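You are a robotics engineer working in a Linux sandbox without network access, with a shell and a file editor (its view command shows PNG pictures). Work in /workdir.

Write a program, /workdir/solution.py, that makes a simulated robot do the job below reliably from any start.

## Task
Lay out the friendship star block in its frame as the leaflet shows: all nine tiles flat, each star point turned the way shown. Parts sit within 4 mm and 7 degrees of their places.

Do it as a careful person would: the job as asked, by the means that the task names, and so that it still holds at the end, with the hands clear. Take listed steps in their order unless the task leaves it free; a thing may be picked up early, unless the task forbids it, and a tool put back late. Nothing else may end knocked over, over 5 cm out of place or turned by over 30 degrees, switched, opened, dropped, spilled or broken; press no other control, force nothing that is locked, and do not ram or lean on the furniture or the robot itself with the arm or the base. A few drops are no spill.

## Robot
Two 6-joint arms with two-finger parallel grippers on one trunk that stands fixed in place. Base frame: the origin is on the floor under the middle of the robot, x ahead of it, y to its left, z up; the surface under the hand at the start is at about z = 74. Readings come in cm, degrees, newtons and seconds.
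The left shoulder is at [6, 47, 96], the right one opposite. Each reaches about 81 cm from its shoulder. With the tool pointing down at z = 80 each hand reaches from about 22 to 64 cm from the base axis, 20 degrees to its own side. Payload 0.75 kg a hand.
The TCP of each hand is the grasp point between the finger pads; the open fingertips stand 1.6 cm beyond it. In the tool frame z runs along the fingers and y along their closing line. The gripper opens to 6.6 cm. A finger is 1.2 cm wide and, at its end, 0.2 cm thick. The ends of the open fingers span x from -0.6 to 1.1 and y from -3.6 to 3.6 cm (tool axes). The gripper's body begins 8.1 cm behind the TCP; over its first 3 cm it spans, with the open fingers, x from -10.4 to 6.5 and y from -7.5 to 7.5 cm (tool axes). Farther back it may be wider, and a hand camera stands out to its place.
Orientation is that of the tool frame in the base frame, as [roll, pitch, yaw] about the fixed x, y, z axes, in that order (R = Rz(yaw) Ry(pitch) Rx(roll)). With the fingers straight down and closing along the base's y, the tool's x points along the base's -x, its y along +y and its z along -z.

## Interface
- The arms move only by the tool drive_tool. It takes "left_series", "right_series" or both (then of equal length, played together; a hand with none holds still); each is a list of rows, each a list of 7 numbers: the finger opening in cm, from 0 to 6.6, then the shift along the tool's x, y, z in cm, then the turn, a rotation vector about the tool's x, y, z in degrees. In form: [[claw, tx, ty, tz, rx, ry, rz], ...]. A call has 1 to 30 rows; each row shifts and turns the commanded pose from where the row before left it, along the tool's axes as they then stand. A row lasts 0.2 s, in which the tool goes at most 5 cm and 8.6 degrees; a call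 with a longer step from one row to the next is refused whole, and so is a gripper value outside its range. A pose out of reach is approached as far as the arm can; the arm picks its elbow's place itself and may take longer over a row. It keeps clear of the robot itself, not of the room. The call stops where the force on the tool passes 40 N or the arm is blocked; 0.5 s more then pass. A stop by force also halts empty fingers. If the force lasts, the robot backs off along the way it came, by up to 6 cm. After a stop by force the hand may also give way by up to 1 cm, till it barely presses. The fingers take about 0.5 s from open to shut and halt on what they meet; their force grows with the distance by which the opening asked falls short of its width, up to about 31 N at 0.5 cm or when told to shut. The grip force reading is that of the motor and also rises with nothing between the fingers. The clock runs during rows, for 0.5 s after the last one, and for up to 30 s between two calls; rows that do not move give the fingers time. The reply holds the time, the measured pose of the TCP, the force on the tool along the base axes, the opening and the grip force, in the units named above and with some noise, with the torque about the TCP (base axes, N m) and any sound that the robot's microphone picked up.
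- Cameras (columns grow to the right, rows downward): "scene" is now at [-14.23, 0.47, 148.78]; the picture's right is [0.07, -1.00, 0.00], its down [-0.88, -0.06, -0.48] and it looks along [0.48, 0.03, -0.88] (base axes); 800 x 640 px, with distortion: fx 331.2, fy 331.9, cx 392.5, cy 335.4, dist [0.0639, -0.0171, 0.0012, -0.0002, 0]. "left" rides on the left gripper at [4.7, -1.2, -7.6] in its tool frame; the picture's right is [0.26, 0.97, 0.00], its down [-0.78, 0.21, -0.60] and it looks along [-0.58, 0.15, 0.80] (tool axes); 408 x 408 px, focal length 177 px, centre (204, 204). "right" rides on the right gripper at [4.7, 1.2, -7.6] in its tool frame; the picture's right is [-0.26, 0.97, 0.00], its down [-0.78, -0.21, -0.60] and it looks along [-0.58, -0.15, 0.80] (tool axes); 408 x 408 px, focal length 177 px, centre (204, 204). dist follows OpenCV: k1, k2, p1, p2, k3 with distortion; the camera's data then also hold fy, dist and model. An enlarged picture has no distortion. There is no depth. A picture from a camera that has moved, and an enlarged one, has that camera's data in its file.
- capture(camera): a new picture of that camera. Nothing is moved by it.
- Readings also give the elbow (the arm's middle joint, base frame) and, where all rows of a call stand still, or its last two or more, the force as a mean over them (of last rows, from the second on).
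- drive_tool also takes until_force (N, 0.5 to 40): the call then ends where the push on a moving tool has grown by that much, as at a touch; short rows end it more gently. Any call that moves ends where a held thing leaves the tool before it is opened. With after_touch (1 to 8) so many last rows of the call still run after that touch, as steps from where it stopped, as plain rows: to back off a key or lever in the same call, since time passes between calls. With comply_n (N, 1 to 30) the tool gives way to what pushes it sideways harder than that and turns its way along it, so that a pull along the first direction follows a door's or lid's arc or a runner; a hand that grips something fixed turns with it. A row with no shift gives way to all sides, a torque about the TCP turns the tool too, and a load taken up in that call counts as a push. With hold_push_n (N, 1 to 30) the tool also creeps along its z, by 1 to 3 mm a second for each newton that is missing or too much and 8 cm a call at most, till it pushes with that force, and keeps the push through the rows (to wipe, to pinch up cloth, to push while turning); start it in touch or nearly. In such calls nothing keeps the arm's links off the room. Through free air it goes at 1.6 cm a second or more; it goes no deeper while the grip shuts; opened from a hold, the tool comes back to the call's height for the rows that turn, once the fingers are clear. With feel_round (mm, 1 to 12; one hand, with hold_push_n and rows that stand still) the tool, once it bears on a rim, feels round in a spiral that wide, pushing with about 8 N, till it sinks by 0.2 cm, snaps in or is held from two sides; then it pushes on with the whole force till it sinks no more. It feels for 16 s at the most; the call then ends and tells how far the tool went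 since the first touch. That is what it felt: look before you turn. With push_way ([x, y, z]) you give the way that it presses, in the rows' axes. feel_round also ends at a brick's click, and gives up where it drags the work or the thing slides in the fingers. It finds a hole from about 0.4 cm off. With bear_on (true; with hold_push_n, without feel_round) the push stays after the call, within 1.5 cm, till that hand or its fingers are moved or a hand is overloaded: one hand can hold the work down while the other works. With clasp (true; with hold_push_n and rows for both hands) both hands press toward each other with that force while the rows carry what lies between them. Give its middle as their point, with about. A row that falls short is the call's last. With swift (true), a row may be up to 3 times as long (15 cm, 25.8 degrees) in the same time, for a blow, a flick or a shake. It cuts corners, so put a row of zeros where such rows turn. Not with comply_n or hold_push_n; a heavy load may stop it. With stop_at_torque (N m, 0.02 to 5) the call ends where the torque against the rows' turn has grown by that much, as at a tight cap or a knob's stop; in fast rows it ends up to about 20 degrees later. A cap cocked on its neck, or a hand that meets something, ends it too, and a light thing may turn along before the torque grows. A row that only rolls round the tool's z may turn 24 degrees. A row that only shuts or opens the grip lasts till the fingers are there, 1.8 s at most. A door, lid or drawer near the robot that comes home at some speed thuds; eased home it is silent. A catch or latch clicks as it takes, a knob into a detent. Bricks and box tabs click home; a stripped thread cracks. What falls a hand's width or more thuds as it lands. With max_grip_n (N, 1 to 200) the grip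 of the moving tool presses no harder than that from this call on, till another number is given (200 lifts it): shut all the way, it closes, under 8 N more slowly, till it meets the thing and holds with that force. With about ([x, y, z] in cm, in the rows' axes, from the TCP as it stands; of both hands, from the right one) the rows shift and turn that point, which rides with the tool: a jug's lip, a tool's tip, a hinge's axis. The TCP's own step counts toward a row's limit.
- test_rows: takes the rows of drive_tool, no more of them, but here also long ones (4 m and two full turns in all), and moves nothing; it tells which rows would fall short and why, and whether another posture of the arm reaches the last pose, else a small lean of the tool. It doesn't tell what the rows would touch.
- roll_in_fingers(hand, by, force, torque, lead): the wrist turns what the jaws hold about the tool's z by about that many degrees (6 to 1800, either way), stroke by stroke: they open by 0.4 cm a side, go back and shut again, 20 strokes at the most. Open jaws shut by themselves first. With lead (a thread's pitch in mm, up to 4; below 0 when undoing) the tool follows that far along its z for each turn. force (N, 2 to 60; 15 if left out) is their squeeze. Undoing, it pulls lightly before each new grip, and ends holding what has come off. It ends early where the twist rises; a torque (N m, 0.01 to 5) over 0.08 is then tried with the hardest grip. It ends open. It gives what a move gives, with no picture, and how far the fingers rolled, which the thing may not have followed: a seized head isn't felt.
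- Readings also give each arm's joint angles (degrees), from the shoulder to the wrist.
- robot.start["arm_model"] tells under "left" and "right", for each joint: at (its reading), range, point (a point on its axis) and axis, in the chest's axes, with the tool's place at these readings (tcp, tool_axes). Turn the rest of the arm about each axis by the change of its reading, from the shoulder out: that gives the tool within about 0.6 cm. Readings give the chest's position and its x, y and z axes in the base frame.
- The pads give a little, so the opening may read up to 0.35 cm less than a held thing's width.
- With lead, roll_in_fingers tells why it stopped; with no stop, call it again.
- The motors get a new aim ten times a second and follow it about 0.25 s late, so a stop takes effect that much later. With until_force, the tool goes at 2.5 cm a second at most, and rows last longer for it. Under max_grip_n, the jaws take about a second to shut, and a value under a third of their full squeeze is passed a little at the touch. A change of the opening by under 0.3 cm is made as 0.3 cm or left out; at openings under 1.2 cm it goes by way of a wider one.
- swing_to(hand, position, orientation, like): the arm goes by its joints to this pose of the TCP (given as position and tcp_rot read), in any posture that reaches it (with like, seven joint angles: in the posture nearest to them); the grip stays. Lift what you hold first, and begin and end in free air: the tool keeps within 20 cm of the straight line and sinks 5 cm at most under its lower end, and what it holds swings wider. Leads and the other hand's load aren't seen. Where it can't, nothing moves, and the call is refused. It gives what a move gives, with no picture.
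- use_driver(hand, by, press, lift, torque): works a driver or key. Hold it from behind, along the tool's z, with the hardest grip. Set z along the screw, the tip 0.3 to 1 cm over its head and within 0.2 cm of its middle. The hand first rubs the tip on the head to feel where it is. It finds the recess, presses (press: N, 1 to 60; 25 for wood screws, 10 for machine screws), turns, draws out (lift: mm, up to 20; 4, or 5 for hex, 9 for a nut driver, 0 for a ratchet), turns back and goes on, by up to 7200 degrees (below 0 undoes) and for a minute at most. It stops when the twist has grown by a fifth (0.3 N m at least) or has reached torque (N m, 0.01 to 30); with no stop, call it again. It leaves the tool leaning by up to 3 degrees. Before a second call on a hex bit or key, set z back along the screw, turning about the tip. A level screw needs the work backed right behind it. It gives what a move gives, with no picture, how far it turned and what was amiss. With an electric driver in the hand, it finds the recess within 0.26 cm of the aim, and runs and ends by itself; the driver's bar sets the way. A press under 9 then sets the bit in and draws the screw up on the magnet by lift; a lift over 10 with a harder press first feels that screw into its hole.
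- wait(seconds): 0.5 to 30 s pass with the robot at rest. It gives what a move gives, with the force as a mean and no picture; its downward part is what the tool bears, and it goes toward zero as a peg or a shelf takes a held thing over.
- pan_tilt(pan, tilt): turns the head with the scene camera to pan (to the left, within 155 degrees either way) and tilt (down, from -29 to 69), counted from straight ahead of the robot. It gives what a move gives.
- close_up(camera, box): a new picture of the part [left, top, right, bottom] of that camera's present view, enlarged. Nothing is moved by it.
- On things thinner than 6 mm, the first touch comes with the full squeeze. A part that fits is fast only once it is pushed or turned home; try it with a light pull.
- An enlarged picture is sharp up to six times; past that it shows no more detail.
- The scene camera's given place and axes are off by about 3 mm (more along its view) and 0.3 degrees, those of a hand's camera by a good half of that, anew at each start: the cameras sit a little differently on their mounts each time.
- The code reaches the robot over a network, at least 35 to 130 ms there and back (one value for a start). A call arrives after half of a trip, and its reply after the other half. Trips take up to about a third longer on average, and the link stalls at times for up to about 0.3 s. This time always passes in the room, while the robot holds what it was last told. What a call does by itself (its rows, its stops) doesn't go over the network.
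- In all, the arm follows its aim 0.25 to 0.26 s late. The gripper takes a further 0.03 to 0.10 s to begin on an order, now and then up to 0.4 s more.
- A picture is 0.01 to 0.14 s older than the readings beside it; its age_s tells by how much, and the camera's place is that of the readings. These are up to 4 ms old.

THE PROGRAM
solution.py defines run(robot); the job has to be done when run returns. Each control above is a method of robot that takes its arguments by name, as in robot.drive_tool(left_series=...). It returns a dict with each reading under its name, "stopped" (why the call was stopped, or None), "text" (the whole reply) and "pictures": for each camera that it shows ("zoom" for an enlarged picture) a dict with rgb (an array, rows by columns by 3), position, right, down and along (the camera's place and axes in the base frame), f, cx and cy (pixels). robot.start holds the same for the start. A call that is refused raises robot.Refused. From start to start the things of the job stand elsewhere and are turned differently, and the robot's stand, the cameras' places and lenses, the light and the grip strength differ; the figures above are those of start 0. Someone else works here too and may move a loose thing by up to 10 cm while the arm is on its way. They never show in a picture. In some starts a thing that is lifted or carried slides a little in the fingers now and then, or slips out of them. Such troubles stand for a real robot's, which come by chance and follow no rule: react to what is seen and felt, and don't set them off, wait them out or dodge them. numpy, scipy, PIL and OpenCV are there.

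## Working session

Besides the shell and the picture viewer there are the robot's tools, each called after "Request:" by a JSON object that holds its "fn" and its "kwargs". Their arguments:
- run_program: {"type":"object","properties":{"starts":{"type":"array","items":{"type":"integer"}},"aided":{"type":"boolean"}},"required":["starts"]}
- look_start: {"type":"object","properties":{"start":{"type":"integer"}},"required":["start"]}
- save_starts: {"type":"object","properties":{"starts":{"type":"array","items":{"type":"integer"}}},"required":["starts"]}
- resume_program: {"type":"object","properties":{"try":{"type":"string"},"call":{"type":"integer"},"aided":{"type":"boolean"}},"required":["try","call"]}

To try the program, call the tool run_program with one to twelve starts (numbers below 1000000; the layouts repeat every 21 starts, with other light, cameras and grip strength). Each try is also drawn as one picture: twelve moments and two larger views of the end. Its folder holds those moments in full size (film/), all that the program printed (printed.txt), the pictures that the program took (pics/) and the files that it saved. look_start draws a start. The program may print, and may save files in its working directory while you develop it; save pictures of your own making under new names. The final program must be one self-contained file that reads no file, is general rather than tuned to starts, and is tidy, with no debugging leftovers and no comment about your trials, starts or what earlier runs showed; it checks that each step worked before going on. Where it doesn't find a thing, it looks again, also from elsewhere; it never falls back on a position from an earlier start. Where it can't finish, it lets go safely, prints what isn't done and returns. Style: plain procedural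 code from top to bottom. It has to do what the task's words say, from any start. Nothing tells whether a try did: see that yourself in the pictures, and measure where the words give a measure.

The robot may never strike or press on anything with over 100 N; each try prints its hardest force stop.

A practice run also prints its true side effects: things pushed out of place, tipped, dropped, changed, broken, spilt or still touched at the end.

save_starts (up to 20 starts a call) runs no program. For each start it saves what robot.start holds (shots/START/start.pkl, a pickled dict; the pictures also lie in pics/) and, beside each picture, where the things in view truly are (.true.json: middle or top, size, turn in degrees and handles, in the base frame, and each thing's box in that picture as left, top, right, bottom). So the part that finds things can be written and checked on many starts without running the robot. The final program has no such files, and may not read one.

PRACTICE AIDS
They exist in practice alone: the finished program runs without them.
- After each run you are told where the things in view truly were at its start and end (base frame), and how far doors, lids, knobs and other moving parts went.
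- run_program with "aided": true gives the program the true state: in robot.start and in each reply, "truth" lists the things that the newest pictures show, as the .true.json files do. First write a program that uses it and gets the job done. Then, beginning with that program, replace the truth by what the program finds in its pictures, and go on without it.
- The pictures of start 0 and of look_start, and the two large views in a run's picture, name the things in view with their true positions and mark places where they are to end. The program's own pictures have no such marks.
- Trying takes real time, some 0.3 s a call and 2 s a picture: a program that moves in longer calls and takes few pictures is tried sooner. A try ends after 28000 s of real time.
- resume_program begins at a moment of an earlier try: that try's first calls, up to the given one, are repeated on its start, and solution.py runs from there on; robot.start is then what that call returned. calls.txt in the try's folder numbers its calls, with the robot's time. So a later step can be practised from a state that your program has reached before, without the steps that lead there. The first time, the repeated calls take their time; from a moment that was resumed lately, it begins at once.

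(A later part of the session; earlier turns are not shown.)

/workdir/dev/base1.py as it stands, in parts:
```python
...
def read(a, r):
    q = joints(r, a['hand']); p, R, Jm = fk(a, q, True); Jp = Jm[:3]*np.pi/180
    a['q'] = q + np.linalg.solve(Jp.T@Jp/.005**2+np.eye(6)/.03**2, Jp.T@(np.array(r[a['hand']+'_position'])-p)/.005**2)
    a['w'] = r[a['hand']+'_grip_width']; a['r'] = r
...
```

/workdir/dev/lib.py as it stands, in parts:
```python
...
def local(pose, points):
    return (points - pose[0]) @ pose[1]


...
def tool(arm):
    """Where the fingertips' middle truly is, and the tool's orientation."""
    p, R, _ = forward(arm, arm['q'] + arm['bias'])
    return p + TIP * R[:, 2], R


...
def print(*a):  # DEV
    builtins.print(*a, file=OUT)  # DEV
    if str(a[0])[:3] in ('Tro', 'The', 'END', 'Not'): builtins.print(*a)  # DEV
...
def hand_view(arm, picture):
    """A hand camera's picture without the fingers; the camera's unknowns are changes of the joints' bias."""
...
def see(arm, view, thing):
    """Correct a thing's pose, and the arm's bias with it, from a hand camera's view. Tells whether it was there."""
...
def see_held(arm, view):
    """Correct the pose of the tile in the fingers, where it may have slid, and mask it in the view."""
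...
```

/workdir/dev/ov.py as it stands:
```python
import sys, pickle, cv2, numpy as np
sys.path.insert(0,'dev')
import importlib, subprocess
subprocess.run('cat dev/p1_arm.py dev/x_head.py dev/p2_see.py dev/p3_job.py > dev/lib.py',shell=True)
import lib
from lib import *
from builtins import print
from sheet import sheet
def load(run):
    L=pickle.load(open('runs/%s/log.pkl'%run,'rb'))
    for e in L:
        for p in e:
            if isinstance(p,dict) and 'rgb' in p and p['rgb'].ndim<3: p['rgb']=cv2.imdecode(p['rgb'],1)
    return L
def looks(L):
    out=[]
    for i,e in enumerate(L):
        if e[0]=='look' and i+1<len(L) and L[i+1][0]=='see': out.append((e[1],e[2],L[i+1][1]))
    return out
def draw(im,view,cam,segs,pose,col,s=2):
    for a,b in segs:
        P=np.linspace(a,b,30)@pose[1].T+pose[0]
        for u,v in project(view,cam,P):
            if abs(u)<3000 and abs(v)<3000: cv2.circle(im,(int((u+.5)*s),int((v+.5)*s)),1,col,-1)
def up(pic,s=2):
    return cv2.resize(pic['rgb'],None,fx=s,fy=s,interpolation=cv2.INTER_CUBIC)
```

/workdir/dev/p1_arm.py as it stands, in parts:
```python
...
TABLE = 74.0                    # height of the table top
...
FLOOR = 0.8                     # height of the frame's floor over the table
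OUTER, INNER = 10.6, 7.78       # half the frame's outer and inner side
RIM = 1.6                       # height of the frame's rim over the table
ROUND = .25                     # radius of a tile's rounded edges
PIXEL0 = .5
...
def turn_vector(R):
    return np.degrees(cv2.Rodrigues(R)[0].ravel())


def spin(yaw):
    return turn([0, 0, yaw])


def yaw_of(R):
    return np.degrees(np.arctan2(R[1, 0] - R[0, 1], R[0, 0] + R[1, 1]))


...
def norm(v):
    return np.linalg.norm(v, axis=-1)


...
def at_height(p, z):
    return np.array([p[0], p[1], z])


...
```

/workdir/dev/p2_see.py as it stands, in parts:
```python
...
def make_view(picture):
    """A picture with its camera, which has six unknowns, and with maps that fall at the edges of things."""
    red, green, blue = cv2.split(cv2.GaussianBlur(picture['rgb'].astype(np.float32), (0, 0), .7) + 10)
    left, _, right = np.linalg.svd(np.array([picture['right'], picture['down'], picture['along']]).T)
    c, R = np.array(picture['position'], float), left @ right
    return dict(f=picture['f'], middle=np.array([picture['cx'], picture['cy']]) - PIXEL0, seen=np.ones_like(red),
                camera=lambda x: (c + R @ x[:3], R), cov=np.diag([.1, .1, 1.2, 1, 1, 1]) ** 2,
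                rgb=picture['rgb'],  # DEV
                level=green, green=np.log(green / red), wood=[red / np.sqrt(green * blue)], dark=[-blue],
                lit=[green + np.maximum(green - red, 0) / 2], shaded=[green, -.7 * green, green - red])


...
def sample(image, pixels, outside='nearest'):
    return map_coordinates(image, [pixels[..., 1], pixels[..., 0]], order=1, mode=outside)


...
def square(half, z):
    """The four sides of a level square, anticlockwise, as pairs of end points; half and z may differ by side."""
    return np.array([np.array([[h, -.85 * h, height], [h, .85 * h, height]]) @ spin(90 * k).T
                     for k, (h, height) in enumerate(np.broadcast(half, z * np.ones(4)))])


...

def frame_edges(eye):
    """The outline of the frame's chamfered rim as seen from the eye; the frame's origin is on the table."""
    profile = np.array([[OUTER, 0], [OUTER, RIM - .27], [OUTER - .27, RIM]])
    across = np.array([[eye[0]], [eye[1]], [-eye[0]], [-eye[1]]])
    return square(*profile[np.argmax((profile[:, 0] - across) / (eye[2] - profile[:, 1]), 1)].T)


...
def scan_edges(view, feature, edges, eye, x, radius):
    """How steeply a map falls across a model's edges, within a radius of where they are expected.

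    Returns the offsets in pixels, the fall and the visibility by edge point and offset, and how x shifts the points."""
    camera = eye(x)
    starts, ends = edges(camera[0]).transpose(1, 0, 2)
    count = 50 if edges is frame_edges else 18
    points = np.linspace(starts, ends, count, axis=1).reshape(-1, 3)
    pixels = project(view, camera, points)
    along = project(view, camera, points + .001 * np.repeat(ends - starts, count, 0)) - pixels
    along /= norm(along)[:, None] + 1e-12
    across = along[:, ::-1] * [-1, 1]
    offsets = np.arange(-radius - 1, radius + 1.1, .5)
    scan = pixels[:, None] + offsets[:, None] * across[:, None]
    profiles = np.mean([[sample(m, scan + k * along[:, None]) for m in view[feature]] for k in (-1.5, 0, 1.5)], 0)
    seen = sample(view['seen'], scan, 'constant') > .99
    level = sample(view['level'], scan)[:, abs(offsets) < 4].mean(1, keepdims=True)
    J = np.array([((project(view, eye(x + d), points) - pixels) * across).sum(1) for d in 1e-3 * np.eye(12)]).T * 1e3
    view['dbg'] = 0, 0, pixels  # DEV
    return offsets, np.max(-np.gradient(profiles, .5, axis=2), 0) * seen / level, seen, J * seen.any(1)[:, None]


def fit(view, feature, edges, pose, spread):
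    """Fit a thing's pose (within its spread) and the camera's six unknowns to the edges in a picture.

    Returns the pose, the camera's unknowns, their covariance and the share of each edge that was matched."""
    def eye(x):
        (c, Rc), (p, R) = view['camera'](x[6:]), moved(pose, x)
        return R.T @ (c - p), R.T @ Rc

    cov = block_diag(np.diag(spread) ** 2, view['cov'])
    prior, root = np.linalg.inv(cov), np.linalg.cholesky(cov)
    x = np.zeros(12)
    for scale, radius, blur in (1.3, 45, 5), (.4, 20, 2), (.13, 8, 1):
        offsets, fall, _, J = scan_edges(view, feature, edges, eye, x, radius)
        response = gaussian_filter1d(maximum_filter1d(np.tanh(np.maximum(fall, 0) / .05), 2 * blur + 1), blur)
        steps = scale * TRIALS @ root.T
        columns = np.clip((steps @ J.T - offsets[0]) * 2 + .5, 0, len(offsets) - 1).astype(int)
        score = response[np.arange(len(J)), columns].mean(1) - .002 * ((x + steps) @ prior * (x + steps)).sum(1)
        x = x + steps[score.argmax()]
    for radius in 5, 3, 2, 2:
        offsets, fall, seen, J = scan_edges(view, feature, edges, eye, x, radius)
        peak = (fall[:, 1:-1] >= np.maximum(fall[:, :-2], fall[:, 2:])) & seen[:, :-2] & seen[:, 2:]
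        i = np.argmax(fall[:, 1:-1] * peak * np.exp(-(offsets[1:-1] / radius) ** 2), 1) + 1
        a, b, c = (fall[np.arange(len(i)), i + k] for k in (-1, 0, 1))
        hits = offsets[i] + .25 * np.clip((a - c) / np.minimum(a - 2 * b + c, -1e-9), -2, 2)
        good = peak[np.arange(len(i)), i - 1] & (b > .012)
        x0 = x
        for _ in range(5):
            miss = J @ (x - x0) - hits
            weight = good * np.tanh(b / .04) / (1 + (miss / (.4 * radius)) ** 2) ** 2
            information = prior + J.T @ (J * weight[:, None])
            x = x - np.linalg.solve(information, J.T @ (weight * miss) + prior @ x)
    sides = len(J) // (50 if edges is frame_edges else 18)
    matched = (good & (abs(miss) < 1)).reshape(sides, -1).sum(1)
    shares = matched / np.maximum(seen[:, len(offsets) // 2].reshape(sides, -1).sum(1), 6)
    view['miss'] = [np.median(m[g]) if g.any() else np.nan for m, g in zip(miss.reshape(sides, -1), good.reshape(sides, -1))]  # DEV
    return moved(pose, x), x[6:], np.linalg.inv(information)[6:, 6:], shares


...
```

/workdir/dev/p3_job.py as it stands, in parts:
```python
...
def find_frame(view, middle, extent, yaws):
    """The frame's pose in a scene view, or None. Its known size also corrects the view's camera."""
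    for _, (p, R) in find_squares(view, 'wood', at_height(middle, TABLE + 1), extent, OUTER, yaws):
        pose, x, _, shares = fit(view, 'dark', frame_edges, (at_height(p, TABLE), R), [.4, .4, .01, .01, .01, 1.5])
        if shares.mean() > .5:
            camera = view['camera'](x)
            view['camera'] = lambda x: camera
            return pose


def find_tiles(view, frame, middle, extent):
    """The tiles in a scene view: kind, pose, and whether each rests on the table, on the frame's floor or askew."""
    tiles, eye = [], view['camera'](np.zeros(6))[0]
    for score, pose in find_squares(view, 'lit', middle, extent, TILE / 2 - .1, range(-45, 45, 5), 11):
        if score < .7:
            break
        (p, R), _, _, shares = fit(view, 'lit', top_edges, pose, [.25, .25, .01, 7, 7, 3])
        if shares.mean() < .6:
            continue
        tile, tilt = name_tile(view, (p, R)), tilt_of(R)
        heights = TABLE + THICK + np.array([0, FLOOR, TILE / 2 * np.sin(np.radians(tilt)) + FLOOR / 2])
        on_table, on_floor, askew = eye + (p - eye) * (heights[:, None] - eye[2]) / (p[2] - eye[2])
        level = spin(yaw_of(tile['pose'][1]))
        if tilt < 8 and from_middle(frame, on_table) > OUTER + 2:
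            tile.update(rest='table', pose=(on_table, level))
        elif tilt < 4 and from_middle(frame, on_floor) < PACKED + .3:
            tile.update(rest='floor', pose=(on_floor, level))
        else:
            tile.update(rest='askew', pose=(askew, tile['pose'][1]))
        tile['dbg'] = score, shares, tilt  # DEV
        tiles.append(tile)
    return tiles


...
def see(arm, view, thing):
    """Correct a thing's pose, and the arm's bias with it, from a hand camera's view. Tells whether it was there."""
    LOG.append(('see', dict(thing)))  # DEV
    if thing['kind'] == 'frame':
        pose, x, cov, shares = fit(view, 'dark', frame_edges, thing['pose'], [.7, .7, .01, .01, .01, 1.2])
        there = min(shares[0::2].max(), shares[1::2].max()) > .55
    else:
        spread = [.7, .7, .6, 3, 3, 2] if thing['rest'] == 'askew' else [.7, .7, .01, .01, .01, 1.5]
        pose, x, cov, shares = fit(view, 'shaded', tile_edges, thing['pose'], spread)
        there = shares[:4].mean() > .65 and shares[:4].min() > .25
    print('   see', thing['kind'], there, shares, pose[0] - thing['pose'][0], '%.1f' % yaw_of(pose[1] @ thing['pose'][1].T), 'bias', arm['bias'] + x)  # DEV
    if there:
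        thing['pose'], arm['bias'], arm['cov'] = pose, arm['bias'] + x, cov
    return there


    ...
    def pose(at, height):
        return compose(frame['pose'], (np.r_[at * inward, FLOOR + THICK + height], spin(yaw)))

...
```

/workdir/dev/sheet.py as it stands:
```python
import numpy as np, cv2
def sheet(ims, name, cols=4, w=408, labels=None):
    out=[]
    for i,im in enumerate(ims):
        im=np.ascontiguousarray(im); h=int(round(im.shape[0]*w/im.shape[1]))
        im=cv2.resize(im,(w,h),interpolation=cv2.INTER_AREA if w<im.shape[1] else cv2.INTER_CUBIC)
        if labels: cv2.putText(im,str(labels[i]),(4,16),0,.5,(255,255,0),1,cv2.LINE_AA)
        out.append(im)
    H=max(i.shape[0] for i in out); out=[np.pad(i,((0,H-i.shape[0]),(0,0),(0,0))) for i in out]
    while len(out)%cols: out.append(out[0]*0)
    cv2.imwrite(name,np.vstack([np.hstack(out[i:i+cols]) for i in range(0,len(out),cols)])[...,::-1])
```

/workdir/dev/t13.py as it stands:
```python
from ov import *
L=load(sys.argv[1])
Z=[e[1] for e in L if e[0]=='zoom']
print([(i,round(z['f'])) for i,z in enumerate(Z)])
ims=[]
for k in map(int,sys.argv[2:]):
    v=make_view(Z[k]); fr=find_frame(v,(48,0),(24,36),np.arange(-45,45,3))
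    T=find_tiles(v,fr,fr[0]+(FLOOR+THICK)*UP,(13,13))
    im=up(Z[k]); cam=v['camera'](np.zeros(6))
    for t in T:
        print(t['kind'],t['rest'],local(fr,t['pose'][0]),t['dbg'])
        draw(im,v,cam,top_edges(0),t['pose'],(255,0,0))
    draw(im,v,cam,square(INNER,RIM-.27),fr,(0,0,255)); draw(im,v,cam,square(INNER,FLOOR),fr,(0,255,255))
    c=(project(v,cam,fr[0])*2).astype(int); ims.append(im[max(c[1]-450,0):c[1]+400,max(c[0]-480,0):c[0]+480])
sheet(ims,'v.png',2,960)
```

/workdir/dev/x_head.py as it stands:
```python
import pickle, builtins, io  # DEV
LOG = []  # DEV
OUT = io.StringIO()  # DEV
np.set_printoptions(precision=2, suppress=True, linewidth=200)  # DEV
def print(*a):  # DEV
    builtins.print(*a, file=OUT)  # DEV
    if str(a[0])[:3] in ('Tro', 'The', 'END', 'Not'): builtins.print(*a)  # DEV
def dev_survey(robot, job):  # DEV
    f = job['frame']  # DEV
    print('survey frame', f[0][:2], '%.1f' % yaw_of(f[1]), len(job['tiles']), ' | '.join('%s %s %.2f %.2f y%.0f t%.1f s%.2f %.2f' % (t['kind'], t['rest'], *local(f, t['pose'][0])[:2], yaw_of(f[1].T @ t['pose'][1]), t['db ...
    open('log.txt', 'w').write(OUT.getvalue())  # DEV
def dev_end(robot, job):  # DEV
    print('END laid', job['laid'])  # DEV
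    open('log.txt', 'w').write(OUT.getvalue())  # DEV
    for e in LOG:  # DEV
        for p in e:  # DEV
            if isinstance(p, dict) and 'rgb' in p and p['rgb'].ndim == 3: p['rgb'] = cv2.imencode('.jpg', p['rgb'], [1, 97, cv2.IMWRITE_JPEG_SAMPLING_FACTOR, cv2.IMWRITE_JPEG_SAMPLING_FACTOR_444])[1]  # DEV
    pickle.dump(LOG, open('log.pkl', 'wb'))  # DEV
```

View /workdir/v.png

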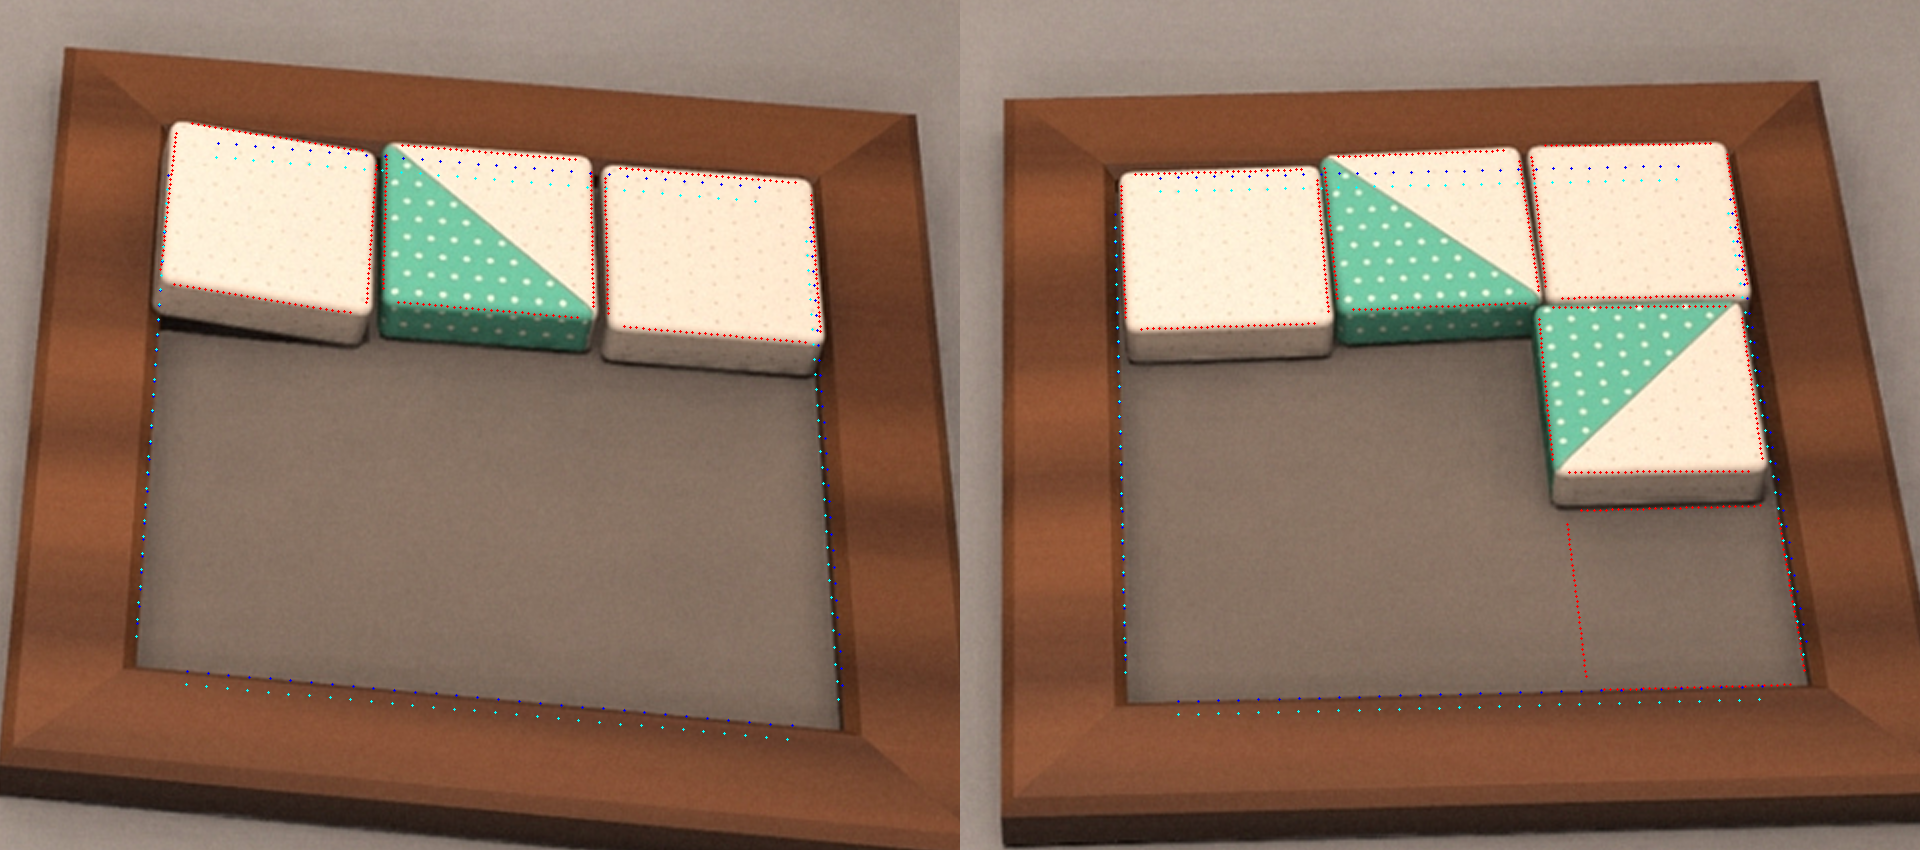

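```bash
cd /workdir && python - <<'EOF'
import re
s=open('dev/p2_see.py').read()

s=s.replace('''def frame_edges(eye):
    """The outline of the frame's chamfered rim as seen from the eye; the frame's origin is on the table."""
    profile = np.array([[OUTER, 0], [OUTER, RIM - .27], [OUTER - .27, RIM]])
    across = np.array([[eye[0]], [eye[1]], [-eye[0]], [-eye[1]]])
    return square(*profile[np.argmax((profile[:, 0] - across) / (eye[2] - profile[:, 1]), 1)].T)
''','''def rim_edges(eye):
    """The outer, then the inner outline of the frame's chamfered rim; the frame's origin is on the table."""
    across = np.array([[eye[0]], [eye[1]], [-eye[0]], [-eye[1]]])
    outer = np.array([[OUTER, 0], [OUTER, RIM - CHAMFER], [OUTER - CHAMFER, RIM]])
    inner = np.array([[INNER, FLOOR], [INNER, RIM - CHAMFER], [INNER + CHAMFER, RIM]])
    outer = outer[np.argmax((outer[:, 0] - across) / (eye[2] - outer[:, 1]), 1)]
    inner = inner[np.argmin((inner[:, 0] - across) / (eye[2] - inner[:, 1]), 1)]
    return np.vstack([square(*outer.T), square(*inner.T)[:, ::-1]])
''')
s=s.replace('''    count = 50 if edges is frame_edges else 18
''','''    count = int(np.clip(3 * norm(ends - starts).max(), 18, 50))
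''')
s=s.replace('''    level = sample(view['level'], scan)[:, abs(offsets) < 4].mean(1, keepdims=True)
''','''    level = sample(view['level'], scan)[:, abs(offsets) < 4].mean(1, keepdims=True)
    fall = np.max(-np.gradient(profiles, .5, axis=2), 0) * seen / level
    if feature == 'rim':
        inside, outside = (sample(view['wood'][0], scan + k * across[:, None]) for k in (-4, 3))
        fall *= np.clip(np.log(inside / outside) / .1 - .3, 0, 1)
''')
s=s.replace('''    return offsets, np.max(-np.gradient(profiles, .5, axis=2), 0) * seen / level, seen, J * seen.any(1)[:, None]
''','''    return offsets, fall, seen, J * seen.any(1)[:, None]
''')
s=s.replace("wood=[red / np.sqrt(green * blue)], dark=[-blue],","wood=[red / np.sqrt(green * blue)], dark=[-blue], rim=[-blue],")
s=s.replace('''def fit(view, feature, edges, pose, spread):
    """Fit a thing's pose (within its spread) and the camera's six unknowns to the edges in a picture.
''','''def fit(view, feature, edges, pose, spread, slide=np.zeros(3)):
    """Fit a thing's pose (within its spread and along a slide) and the camera's six unknowns to a picture's edges.
''')
s=s.replace('''    cov = block_diag(np.diag(spread) ** 2, view['cov'])
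''','''    cov = block_diag(np.diag(spread) ** 2, view['cov'])
    cov[:3, :3] += np.outer(slide, slide)
''')
s=s.replace('''    sides = len(J) // (50 if edges is frame_edges else 18)
''','''    sides = len(edges(eye(x)[0]))
''')
s=s.replace('''    shares = matched / np.maximum(seen[:, len(offsets) // 2].reshape(sides, -1).sum(1), 6)
''','''    shares = matched / np.maximum(seen[:, len(offsets) // 2].reshape(sides, -1).sum(1), 6)
    view['matched'] = matched  # DEV
''')
open('dev/p2_see.py','w').write(s)
s=open('dev/p1_arm.py').read()
s=s.replace("ROUND = .25 ","CHAMFER = .27                   # width of the rim's bevels\nROUND = .25 ")
open('dev/p1_arm.py','w').write(s)
s=open('dev/p3_job.py').read()
s=s.replace("fit(view, 'dark', frame_edges, (at_height(p, TABLE), R), [.4, .4, .01, .01, .01, 1.5])","fit(view, 'rim', lambda eye: rim_edges(eye)[:4], (at_height(p, TABLE), R),\n                                 [.4, .4, .01, .01, .01, 1.5])")
s=s.replace("fit(view, 'lit', top_edges, pose, [.25, .25, .01, 7, 7, 3])","fit(view, 'lit', top_edges, pose, [.25, .25, .01, 7, 7, 3], .02 * (pose[0] - eye))")
s=s.replace("fit(view, 'dark', frame_edges, thing['pose']","fit(view, 'rim', rim_edges, thing['pose']")
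s=s.replace("tile['dbg'] = score, shares, tilt  # DEV","tile['dbg'] = score, shares, tilt, turn_vector(R @ spin(-yaw_of(R))), p[2]  # DEV")
open('dev/p3_job.py','w').write(s)
EOF
sed -i 's/^sheet(ims/#sheet(ims/' dev/t13.py; python dev/t13.py 011_start3 7 9 11 13 15 17 19 21 23 33 | sed 's/np.float..//g; s/array//g'
```

```text
[(0, 1233), (1, 546), (2, 546), (3, 546), (4, 546), (5, 546), (6, 546), (7, 2011), (8, 546), (9, 2011), (10, 546), (11, 2006), (12, 546), (13, 2006), (14, 534), (15, 1962), (16, 553), (17, 1932), (18, 523), (19, 1949), (20, 523), (21, 1949), (22, 534), (23, 1953), (24, 534), (25, 1953), (26, 534), (27, 1953), (28, 534), (29, 1953), (30, 534), (31, 1953), (32, 534), (33, 1953)]
corner floor [ 4.6 -5.   2.4] ((0.99999446), ([1., 1., 1., 1.]), (1.003874159872067), ([ 0.09, -1.  , -0.  ]), (77.95000091727165))
corner floor [ 4.69 -5.2   2.4 ] ((0.9999988), ([1., 1., 1., 1.]), (1.1016322560019889), ([ 0.18, -1.09, -0.  ]), (77.8697252674337))
point floor [4.88 0.08 2.4 ] ((0.9999968), ([1., 1., 1., 1.]), (0.6638177597030593), ([-0.03, -0.66,  0.  ]), (77.90202760883457))
corner floor [ 4.69 -5.17  2.4 ] ((0.9999912), ([1., 1., 1., 1.]), (1.0848506239604747), ([ 0.27, -1.05, -0.  ]), (77.85403183241336))
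point floor [4.87 0.1  2.4 ] ((0.99994636), ([1., 1., 1., 1.]), (0.7404754037728597), ([-0.05, -0.74, -0.  ]), (77.72789362257778))
corner askew [4.79 5.3  2.31] ((0.9976877), ([1., 1., 1., 1.]), (7.018241157292211), ([ 6.79, -1.77,  0.  ]), (78.14372825512095))
point floor [ 4.82 -0.01  2.4 ] ((0.999984), ([1., 1., 1., 1.]), (0.7165139512108762), ([ 0.01, -0.72,  0.  ]), (77.8505802984321))
corner floor [ 4.69 -5.18  2.4 ] ((0.9999772), ([1., 1., 1., 1.]), (1.1823691014036495), ([ 0.17, -1.17, -0.  ]), (77.71564526949395))
corner floor [3.88 5.21 2.4 ] ((0.71486443), ([1., 1., 0., 1.]), (0.5047507405243075), ([ 0.01, -0.5 , -0.  ]), (79.03089299064953))
point floor [ 4.83 -0.01  2.4 ] ((0.9999642), ([1., 1., 1., 1.]), (0.8067239953724126), ([ 0.13, -0.8 , -0.  ]), (77.7299802314375))
corner floor [ 4.7  -5.18  2.4 ] ((0.9999641), ([1., 1., 1., 1.]), (1.219627932585666), ([ 0.19, -1.2 ,  0.  ]), (77.70699027629192))
corner floor [3.89 5.2  2.4 ] ((0.70424753), ([1., 1., 0., 1.]), (0.8604590752996117), ([ 0.18, -0.84, -0.  ]), (79.02958581243767))
point floor [ 4.82 -0.01  2.4 ] ((0.9999813), ([1., 1., 1., 1.]), (0.7006415294134138), ([ 0.15, -0.69, -0.  ]), (77.80871130698519))
corner floor [ 4.7  -5.17  2.4 ] ((0.999967), ([1., 1., 1., 1.]), (1.1287884858861534), ([ 0.15, -1.12, -0.  ]), (77.70768240232728))
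corner floor [3.86 5.23 2.4 ] ((0.7197499), ([1., 1., 0., 1.]), (0.5930977667287514), ([ 0.07, -0.59,  0.  ]), (79.11854480306187))
point floor [ 4.83 -0.01  2.4 ] ((0.99997616), ([1., 1., 1., 1.]), (0.6987837877295999), ([ 0.12, -0.69, -0.  ]), (77.81227683537028))
corner floor [ 4.7  -5.18  2.4 ] ((0.999968), ([1., 1., 1., 1.]), (1.275672663621046), ([ 0.16, -1.27, -0.  ]), (77.75818156728477))
corner floor [3.94 5.22 2.4 ] ((0.72972596), ([1.  , 1.  , 0.06, 0.94]), (0.10286119563412056), ([-0.03, -0.1 , -0.  ]), (78.87054668644265))
point floor [ 4.83 -0.    2.4 ] ((0.9999763), ([1., 1., 1., 1.]), (0.6215093127132931), ([-0.03, -0.62, -0.  ]), (77.8609994661171))
corner floor [ 4.7  -5.18  2.4 ] ((0.99996996), ([1., 1., 1., 1.]), (1.281480795908307), ([ 0.19, -1.27,  0.  ]), (77.7606003337413))
corner floor [3.89 5.22 2.4 ] ((0.7272401), ([1.  , 1.  , 0.  , 0.94]), (1.3802925913429647), ([-0.15, -1.37, -0.  ]), (78.84818004317655))
corner floor [ 4.7  -5.18  2.4 ] ((0.9999672), ([1., 1., 1., 1.]), (1.226172084105971), ([ 0.23, -1.2 ,  0.  ]), (77.73863288030263))
point floor [ 4.83 -0.01  2.4 ] ((0.9999639), ([1., 1., 1., 1.]), (0.881267065009329), ([ 0.05, -0.88, -0.  ]), (77.71666732878334))
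corner floor [4.61 5.11 2.4 ] ((0.9999209), ([1., 1., 1., 1.]), (1.272530158197093), ([ 0.23, -1.25, -0.  ]), (77.66268662768204))
point floor [-0.02 -4.87  2.4 ] ((0.99917036), ([1., 1., 1., 1.]), (0.21455493557599917), ([ 0.1 , -0.19,  0.  ]), (78.04159575036955))
corner floor [ 5.21 -5.18  2.4 ] ((0.9966806), ([1.  , 1.  , 0.94, 1.  ]), (0.9451564459857954), ([ 0.24,  0.91, -0.  ]), (77.67549383783583))
point floor [ 5.06 -0.02  2.4 ] ((0.99466294), ([1., 1., 1., 1.]), (1.340967153022397), ([-0.37, -1.29, -0.  ]), (77.1746596592705))
corner askew [-5.72 -5.03  2.03] ((0.74872375), ([1., 0., 1., 1.]), (0.7342327782845045), ([-0.12,  0.72,  0.  ]), (76.6138357519167))
```

```bash
cd /workdir && cat > dev/t10.py <<'EOF'
from ov import *
L=load(sys.argv[1]); ks=[int(k) for k in sys.argv[2:]]
ims=[]; state={}; n=-1; prev=None
for arm,pic,thing in looks(L):
    arm=dict(arm); h=arm['hand']
    if h in state: arm['bias'],arm['cov'],arm['seen_at']=state[h]
    arm['cov']=arm['cov'].copy()
    v=hand_view(arm,pic)
    if arm['held'] is not None: see_held(arm,v)
    thing=dict(thing)
    if thing['kind']=='frame':
        n+=1
        if prev is not None: thing['pose']=prev
        pose,x,cov,sh=fit(v,'rim',rim_edges,thing['pose'],[.7,.7,.01,.01,.01,1.2])
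        print(n,'z%.1f'%(tool(arm)[0][2]-74),v['matched'],np.round(sh,1),pose[0][:2],'%.1f'%yaw_of(pose[1]),np.round(v['miss'],1),arm['bias']+x)
        if n in ks:
            im=up(pic); cam=v['camera'](x); draw(im,v,cam,rim_edges(local(pose,cam[0])),pose,(0,0,255)); ims.append(im)
        if sh.max()>.7: arm['bias'],arm['cov']=arm['bias']+x,cov; prev=pose
    else:
        prev=None
        p0=thing['pose'][0]; see(arm,v,thing); print('   tile',thing['pose'][0]-p0,arm['bias'])
    state[h]=arm['bias'],arm['cov'],arm['seen_at']
if ims: sheet(ims,'v.png',2,816,[str(k) for k in ks])
EOF
python dev/t10.py 011_start0 1 2 3 4; python dev/t10.py 011_start3
```

```text
   tile [ 0.18  0.32 -0.  ] [-0.18 -0.29  0.19  1.51  3.4   2.34]
   tile [ 0.06  0.05 -0.  ] [-0.19 -0.3   0.22  1.56  3.25  2.4 ]
   tile [0.14 0.53 0.  ] [-0.36 -0.31  0.34  1.59  3.    2.48]
0 z4.9 [ 6 26 34  0 18 21 30 28] [1.  1.  0.7 0.  1.  1.  0.6 1. ] [55.36 -2.54] 2.1 [ 0.6  0.6 -0.2  nan  0.2  0.3 -0.2 -0. ] [-0.78 -0.43  0.31  2.99  2.36  1.93]
   tile [-0.07 -0.43 -0.  ] [ 0.17  0.   -0.16  0.61 -0.12 -0.7 ]
0 z5.3 [0 2 0 0 2 0 1 0] [0.  0.1 0.  0.  0.1 0.  0.  0. ] [48.17 -4.51] 0.7 [ nan  0.2  nan  nan -0.   nan  0.2  nan] [ 0.26  0.04 -0.14  1.45 -0.06 -1.14]
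1 z7.3 [1 0 0 0 1 0 0 0] [0.1 0.  0.  0.  0.  0.  0.  0. ] [48.01 -4.27] 0.7 [-1.3  nan  nan  nan -0.3  nan  nan  nan] [ 0.18 -0.02 -0.16  0.63 -0.18 -0.63]
2 z9.2 [ 9  0  0  3 16  0  0  0] [0.6 0.  0.  0.1 0.5 0.  0.  0. ] [49.22 -4.82] 0.2 [ 0.6  nan  nan -0.4  0.3  nan  nan  nan] [ 0.77  0.22  0.15  2.74  0.53 -2.47]
3 z6.8 [1 3 0 0 1 0 0 0] [0.1 0.1 0.  0.  0.  0.  0.  0. ] [48.02 -4.44] 0.7 [-0. -0. nan nan  0. nan nan nan] [ 0.24 -0.03 -0.2   0.91 -0.24 -0.84]
4 z5.3 [12 24 30  0 25 18 31 31] [1.  1.  0.7 0.  1.  1.  0.6 1. ] [53.55 -8.44] -7.5 [ 0.3  0.1 -0.   nan  0.1  0.2 -0.   0. ] [ 0.44  0.04 -0.15 -0.34 -1.69 -0.54]
   tile [-0.15  0.22 -0.  ] [ 0.19 -0.13 -0.07 -0.92  0.33 -0.85]
   tile [ 0.51  0.1  -0.  ] [ 0.51  0.   -0.07 -0.4  -1.56 -0.76]
5 z4.8 [ 6  5  0 25  0 31  0 25] [0.2 0.8 0.  0.9 0.  1.  0.  1. ] [ 44.61 -14.92] -5.4 [-0.1  0.3  nan  0.1  nan  0.   nan  0.1] [ 0.64 -0.05  0.15 -0.49 -1.68 -0.69]
6 z2.6 [20  0  0 22  4  0  0 21] [1.  0.  0.  0.9 0.7 0.  0.  1. ] [ 44.25 -14.93] -5.7 [ 0.1  nan  nan -0.   0.3  nan  nan -0. ] [ 0.62 -0.05  0.05 -0.62 -1.7  -0.71]
7 z2.7 [21  0  0 21  0  2  0 20] [1.  0.  0.  0.9 0.  0.3 0.  1. ] [ 44.21 -14.95] -5.6 [0.  nan nan 0.  nan 0.1 nan 0. ] [ 0.62  0.01  0.05 -0.67 -1.62 -0.64]
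8 z2.8 [20  0  0 22  0  1  0 21] [1.  0.  0.  0.9 0.  0.2 0.  1. ] [ 44.17 -14.98] -5.6 [ 0. nan nan -0. nan -0. nan -0.] [ 0.62  0.01  0.04 -0.65 -1.64 -0.66]
   tile [ 0.48  0.02 -0.  ] [ 0.66 -0.09  0.1  -0.72 -1.66 -0.65]
9 z4.5 [ 5 21  0 23  0 29  0 27] [0.2 1.  0.  1.  0.  1.  0.  0.7] [ 44.61 -14.98] -5.5 [-0.1  0.1  nan  0.1  nan  0.1  nan  0.1] [ 0.79 -0.14  0.2  -0.77 -1.78 -0.47]
10 z2.5 [ 9 13  0 18  0 25  0 18] [0.5 1.  0.  1.  0.  1.  0.  0.5] [ 44.2  -14.87] -5.5 [-0.   0.1  nan  0.   nan  0.1  nan  0.1] [ 0.71 -0.14  0.14 -0.76 -1.8  -0.55]
11 z2.4 [25 11  0 18  0 26  0 24] [1.  1.  0.  1.  0.  1.  0.  0.7] [ 44.22 -14.9 ] -5.5 [-0.   0.1  nan  0.1  nan  0.1  nan  0.2] [ 0.72 -0.12  0.15 -0.77 -1.8  -0.55]
12 z2.9 [23 15  0 19  0 27  0 24] [1.  1.  0.  1.  0.  1.  0.  0.7] [ 44.17 -14.88] -5.5 [0.  0.1 nan 0.1 nan 0.1 nan 0.1] [ 0.71 -0.2   0.1  -0.75 -1.74 -0.54]
13 z2.7 [23 12  0 18  0 26  0 23] [1.  1.  0.  1.  0.  1.  0.  0.7] [ 44.21 -14.89] -5.6 [0.  0.1 nan 0.  nan 0.1 nan 0.1] [ 0.72 -0.09  0.13 -0.73 -1.79 -0.56]
   tile [ 0.44 -0.14 -0.  ] [ 0.76 -0.17  0.23 -0.72 -1.78 -0.61]
14 z4.6 [ 1 20  0 15  0 20  0 11] [0.1 1.  0.  1.  0.  1.  0.  0.4] [ 44.27 -15.1 ] -5.5 [-0.7 -0.   nan  0.1  nan -0.1  nan  0.1] [ 0.85 -0.16  0.37 -0.87 -1.6  -0.49]
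15 z2.4 [21 18  0  8  0 15  0  1] [1.  1.  0.  1.  0.  1.  0.  0.1] [ 44.01 -15.03] -5.5 [-0.   0.   nan -0.   nan -0.   nan  0.1] [ 0.8  -0.15  0.31 -0.87 -1.66 -0.54]
16 z2.6 [24 17  0  8  0 16  0  5] [1.  1.  0.  1.  0.  1.  0.  0.2] [ 44.   -15.04] -5.6 [-0.   0.   nan  0.   nan  0.   nan  0.1] [ 0.8  -0.14  0.31 -0.88 -1.7  -0.55]
17 z3.0 [24 18  0 10  0 16  0  7] [1.  1.  0.  1.  0.  1.  0.  0.3] [ 44.05 -15.02] -5.5 [-0.  -0.   nan  0.   nan -0.   nan -0.1] [ 0.81 -0.17  0.31 -0.91 -1.65 -0.54]
18 z2.6 [24 17  0  9  0 16  0  4] [1.  1.  0.  1.  0.  1.  0.  0.2] [ 43.99 -15.03] -5.6 [-0.   0.   nan  0.   nan -0.1  nan  0. ] [ 0.81 -0.14  0.31 -0.92 -1.68 -0.55]
   tile [-0.16 -0.06  0.41] [ 0.78 -0.11  0.29 -0.93 -1.67 -0.41]
   tile [ 0.31 -0.33  0.  ] [ 0.85 -0.11  0.21 -0.89 -1.7  -0.37]
19 z4.8 [ 9 20  0 16  0 18  0 13] [0.4 1.  0.  1.  0.  1.  0.  0.4] [ 44.33 -15.32] -6.1 [ 0.  -0.   nan  0.   nan -0.1  nan  0. ] [ 0.94 -0.1   0.31 -0.97 -1.55 -0.25]
20 z6.7 [29 24  0 25  0 21 24 34] [1.  1.  0.  1.  0.  1.  1.  0.8] [ 44.08 -15.28] -6.2 [ 0.1 -0.2  nan  0.1  nan -0.1 -0.   0.1] [ 0.9  -0.14  0.22 -0.96 -1.68 -0.3 ]
21 z2.7 [23 17  0 10  0 16  0  5] [1.  1.  0.  1.  0.  1.  0.  0.2] [ 43.98 -15.24] -6.2 [ 0. -0. nan -0. nan -0. nan -0.] [ 0.88 -0.09  0.21 -0.93 -1.67 -0.32]
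   tile [ 0.23 -0.11 -0.  ] [ 0.89 -0.17  0.19 -0.88 -1.48 -0.27]
22 z5.0 [27  3  0 24  0 31 32 12] [1.  0.5 0.  0.8 0.  1.  1.  0.8] [ 44.04 -15.29] -6.1 [0.  0.4 nan 0.  nan 0.  0.  0. ] [ 0.92 -0.14  0.21 -0.85 -1.61 -0.24]
23 z2.9 [21  0  0 28  0  2  2 15] [0.9 0.  0.  0.9 0.  0.3 0.3 0.8] [ 44.05 -15.26] -6.2 [ 0.   nan  nan  0.   nan -0.1  0.  -0. ] [ 0.91 -0.11  0.21 -0.79 -1.66 -0.28]Traceback (most recent call last):
  File "/workdir/dev/t10.py", line 21, in <module>
    p0=thing['pose'][0]; see(arm,v,thing); print('   tile',thing['pose'][0]-p0,arm['bias'])
                         ~~~^^^^^^^^^^^^^
  File "/workdir/dev/lib.py", line 594, in see
    pose, x, cov, shares = fit(view, 'shaded', tile_edges, thing['pose'], spread)
                           ~~~^^^^^^^^^^^^^^^^^^^^^^^^^^^^^^^^^^^^^^^^^^^^^^^^^^^
  File "/workdir/dev/lib.py", line 408, in fit
    matched = (good & (abs(miss) < 1)).reshape(sides, -1).sum(1)
              ~~~~~~~~~~~~~~~~~~~~~~~~~~~~~~~~^^^^^^^^^^^
ValueError: cannot reshape array of size 72 into shape (5,newaxis)
```

```bash
cd /workdir && python - <<'EOF'
s=open('dev/p2_see.py').read()
s=s.replace("    return offsets, fall, seen, J * seen.any(1)[:, None]\n","    return offsets, fall, seen, J * seen.any(1)[:, None], len(starts)\n")
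s=s.replace("offsets, fall, _, J = scan_edges","offsets, fall, _, J, _ = scan_edges").replace("offsets, fall, seen, J = scan_edges","offsets, fall, seen, J, sides = scan_edges")
s=s.replace("    sides = len(edges(eye(x)[0]))\n","")
s=s.replace("and how x shifts the points.\"\"\"","how x shifts the points, and the number of edges.\"\"\"")
open('dev/p2_see.py','w').write(s)
s=open('dev/t10.py').read()
s=s.replace("im=up(pic);","im=up(pic); m=cv2.resize(v['seen'],None,fx=2,fy=2)<.5; im[m]=im[m]*.6+np.array([0,60,0]);")
open('dev/t10.py','w').write(s)
EOF
python dev/t10.py 011_start0 | cut -c1-190; python dev/t10.py 011_start3 5 9 14 19 >/dev/null
```

```text
   tile [ 0.18  0.32 -0.  ] [-0.18 -0.29  0.19  1.51  3.4   2.34]
   tile [ 0.06  0.05 -0.  ] [-0.19 -0.3   0.22  1.56  3.25  2.4 ]
   tile [0.14 0.53 0.  ] [-0.36 -0.31  0.34  1.59  3.    2.48]
0 z4.9 [ 6 26 34  0 18 21 30 28] [1.  1.  0.7 0.  1.  1.  0.6 1. ] [55.36 -2.54] 2.1 [ 0.6  0.6 -0.2  nan  0.2  0.3 -0.2 -0. ] [-0.78 -0.43  0.31  2.99  2.36  1.93]
   tile [ 0.61  0.33 -0.  ] [ 0.45  0.06  0.16 -0.04  1.02 -0.74]
   tile [ 0.04  0.01 -0.  ] [ 0.48 -0.03  0.12 -0.21  1.52 -0.49]
   tile [ 0.73  0.43 -0.  ] [ 0.74 -0.15  0.11 -0.53  1.66 -0.19]
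   tile [-0.01  0.01  0.  ] [ 0.7  -0.14  0.1  -0.34  1.82 -0.22]
   tile [ 0.13 -0.04 -0.  ] [ 0.74 -0.22  0.05 -0.51  1.85 -0.24]
   tile [-0.2  -0.01  0.  ] [ 0.69 -0.1   0.05 -0.36  1.82 -0.26]
   tile [0.38 0.7  0.  ] [-0.97 -0.44  0.49  2.9   2.5   1.87]
1 z4.8 [ 0  0  0 23  0 26  0 26] [0.  0.  0.  0.8 0.  1.  0.  1. ] [ 43.85 -14.99] 1.9 [ nan  1.4  nan -0.4  nan -0.   nan -0.2] [-1.17 -0.47  0.61  3.17  1.65  1.7 ]
2 z7.0 [ 0 10  0 22  0 33  0 27] [0. 1. 0. 1. 0. 1. 0. 1.] [ 43.85 -14.83] 1.8 [ nan  0.5  nan -0.3  nan  0.1  nan -0.2] [-1.26 -0.5   0.67  3.37  1.19  1.54]
3 z8.8 [ 0 29  0 35  0 40 12 27] [0. 1. 0. 1. 0. 1. 1. 1.] [ 44.53 -14.74] 1.8 [ nan  0.2  nan -0.   nan  0.1  0.   0. ] [-1.2  -0.61  0.86  3.51  0.9   1.52]
4 z2.8 [ 0  0  0 22 23  0  0 21] [0. 0. 0. 1. 1. 0. 0. 1.] [ 44.47 -14.69] 1.7 [ nan  nan  nan -0.   0.   nan  nan -0.1] [-1.24 -0.46  0.81  3.57  0.9   1.45]
   tile [ 0.49  0.75 -0.  ] [-1.39 -0.56  0.93  3.58  0.99  1.35]
5 z4.7 [ 3  1  0 25  0 29  0 24] [0.3 0.2 0.  0.9 0.  1.  0.  1. ] [ 44.88 -14.86] 1.7 [-0.3  0.9  nan -0.   nan -0.   nan -0.1] [-1.37 -0.71  1.23  3.71  0.84  1.27]
6 z6.6 [ 3  8  0 21  0 36  0 25] [0.4 1.  0.  1.  0.  1.  0.  1. ] [ 44.51 -14.8 ] 1.7 [ 0.   0.4  nan -0.1  nan  0.1  nan -0.1] [-1.46 -0.68  1.15  3.82  0.69  1.19]
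7 z8.6 [ 0 29  0 32  0 39 11 26] [0.  1.  0.  0.9 0.  1.  0.9 1. ] [ 44.56 -14.78] 1.7 [nan 0.1 nan 0.  nan 0.1 0.  0.1] [-1.47 -0.71  1.15  3.86  0.57  1.17]
8 z2.6 [ 0  0  0 23 22  0  0 20] [0. 0. 0. 1. 1. 0. 0. 1.] [ 44.57 -14.78] 1.6 [nan nan nan -0.  0. nan nan -0.] [-1.47 -0.61  1.13  3.89  0.56  1.14]
   tile [ 0.75  0.62 -0.  ] [-1.58 -0.7   1.25  3.92  0.66  1.1 ]
9 z4.5 [ 0  1  0 21  0 24  0 24] [0.  0.2 0.  0.8 0.  1.  0.  1. ] [ 43.85 -14.98] 1.6 [nan 0.5 nan 0.  nan 0.  nan 0. ] [-1.66 -0.72  1.31  3.82  0.65  1.05]
10 z6.6 [ 0  9  0 22  0 32  0 27] [0. 1. 0. 1. 0. 1. 0. 1.] [ 43.85 -14.95] 1.5 [ nan  0.3  nan -0.1  nan  0.1  nan -0. ] [-1.67 -0.72  1.31  3.86  0.53  1.01]
11 z8.3 [ 0 28  0 35  0 38  8 27] [0.  1.  0.  1.  0.  1.  0.9 1. ] [ 44.58 -14.88] 1.7 [ nan  0.1  nan  0.1  nan  0.1 -0.   0.1] [-1.59 -0.84  1.42  3.87  0.42  1.06]
12 z2.4 [ 0  0  0 22 21  0  0 20] [0. 0. 0. 1. 1. 0. 0. 1.] [ 44.59 -14.91] 1.6 [nan nan nan  0.  0. nan nan -0.] [-1.58 -0.8   1.41  3.89  0.42  1.04]
   tile [ 0.41  0.59 -0.  ] [-1.7  -0.84  1.53  3.91  0.51  0.98]
   tile [ 0.88 -0.2  -0.  ] [-1.62 -0.98  1.71  3.96  0.67  0.95]
13 z4.8 [ 0  4  0 24  0 26  0 25] [0.  0.7 0.  0.9 0.  1.  0.  1. ] [ 43.85 -15.1 ] 1.7 [ nan  0.5  nan -0.   nan  0.   nan  0. ] [-1.68 -0.97  1.74  3.87  0.47  0.91]
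14 z6.9 [ 0  9  0 21  0 36  0 26] [0. 1. 0. 1. 0. 1. 0. 1.] [ 43.85 -15.03] 1.7 [-6.9  0.3  nan -0.1  nan  0.1  nan -0. ] [-1.71 -0.96  1.77  3.93  0.34  0.87]
15 z8.6 [ 1 28  0 35  0 39  9 27] [0.2 1.  0.  1.  0.  1.  1.  1. ] [ 44.46 -14.98] 1.7 [ 0.5  0.1  nan  0.1  nan  0.1 -0.   0.1] [-1.63 -1.07  1.84  3.93  0.27  0.91]
16 z2.5 [ 0  0  0 22 22  0  0 21] [0. 0. 0. 1. 1. 0. 0. 1.] [ 44.49 -14.99] 1.7 [nan nan nan -0. -0. nan nan -0.] [-1.63 -1.    1.83  3.95  0.26  0.89]
17 z2.5 [ 0  0  0 19 21  0  0 22] [0.  0.  0.  0.8 1.  0.  0.  1. ] [ 44.53 -14.98] 1.7 [nan nan nan  0. -0. nan nan  0.] [-1.62 -1.04  1.82  3.93  0.26  0.9 ]
18 z2.6 [ 0  0  0 22 27  0  0 21] [0.  0.  0.  0.9 1.  0.  0.  1. ] [ 44.51 -14.98] 1.7 [ 2.5  nan  nan -0.   0.   nan  nan -0. ] [-1.63 -1.02  1.83  3.93  0.24  0.9 ]
   tile [ 0.62  0.46 -0.  ] [-1.72 -1.07  1.93  3.99  0.39  0.93]
19 z4.6 [ 0  2  0 24  0 24  0 24] [0.  0.3 0.  0.9 0.  1.  0.  1. ] [ 43.86 -15.17] 1.7 [nan 0.5 nan 0.  nan 0.  nan 0. ] [-1.76 -1.07  1.95  3.89  0.31  0.91]
20 z6.6 [ 0  8  0 21  0 33  0 26] [0. 1. 0. 1. 0. 1. 0. 1.] [ 43.85 -15.09] 1.5 [ nan  0.3  nan -0.   nan  0.1  nan -0. ] [-1.77 -1.08  1.97  3.94  0.22  0.86]
21 z8.6 [ 0 28  0 31  0 39  4 28] [0.  1.  0.  0.9 0.  1.  0.7 1. ] [ 44.47 -15.05] 1.6 [nan 0.1 nan 0.1 nan 0.1 0.  0.1] [-1.71 -1.17  2.05  3.96  0.14  0.89]
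22 z2.4 [ 0  0  0 22 25  0  0 20] [0. 0. 0. 1. 1. 0. 0. 1.] [ 44.46 -15.04] 1.5 [nan nan nan -0.  0. nan nan -0.] [-1.71 -1.09  2.03  3.99  0.14  0.86]
23 z2.3 [ 0  0  0 16 19  1  0 22] [0.  0.  0.  0.8 1.  0.2 0.  1. ] [ 44.46 -15.09] 1.7 [ nan  nan  nan  0.1 -0.   0.3  nan  0.1] [-1.69 -1.1   2.04  3.88  0.22  0.92]
24 z2.3 [ 0  0  0 18 20  1  0 22] [0.  0.  0.  0.8 1.  0.2 0.  1. ] [ 44.46 -15.11] 1.8 [nan nan nan 0.1 0.  0.2 nan 0.1] [-1.69 -1.1   2.03  3.81  0.25  0.95]
25 z2.4 [ 0  0  0 20 20  0  0 21] [0.  0.  0.  0.9 1.  0.  0.  1. ] [ 44.47 -15.11] 1.7 [nan nan nan  0. -0. nan nan -0.] [-1.68 -1.09  2.03  3.82  0.25  0.94]
   tile [ 0.25  0.47 -0.  ] [-1.78 -1.17  2.04  3.87  0.35  0.88]
   tile [ 0.93 -0.3  -0.  ] [-1.7  -1.26  2.21  3.96  0.5   0.87]
26 z5.0 [ 0  6  0 25  2 26  0 24] [0.  1.  0.  0.9 0.3 1.  0.  1. ] [ 44.27 -15.19] 1.7 [ nan  0.4  nan -0.   0.   0.1  nan  0. ] [-1.68 -1.28  2.32  3.88  0.22  0.85]
27 z2.5 [ 0  0  0 20 13  0  0 19] [0.  0.  0.  0.9 1.  0.  0.  1. ] [ 44.3  -15.16] 1.7 [-2.7  nan  nan -0.  -0.   nan  nan -0. ] [-1.69 -1.23  2.33  3.92  0.19  0.85]
```

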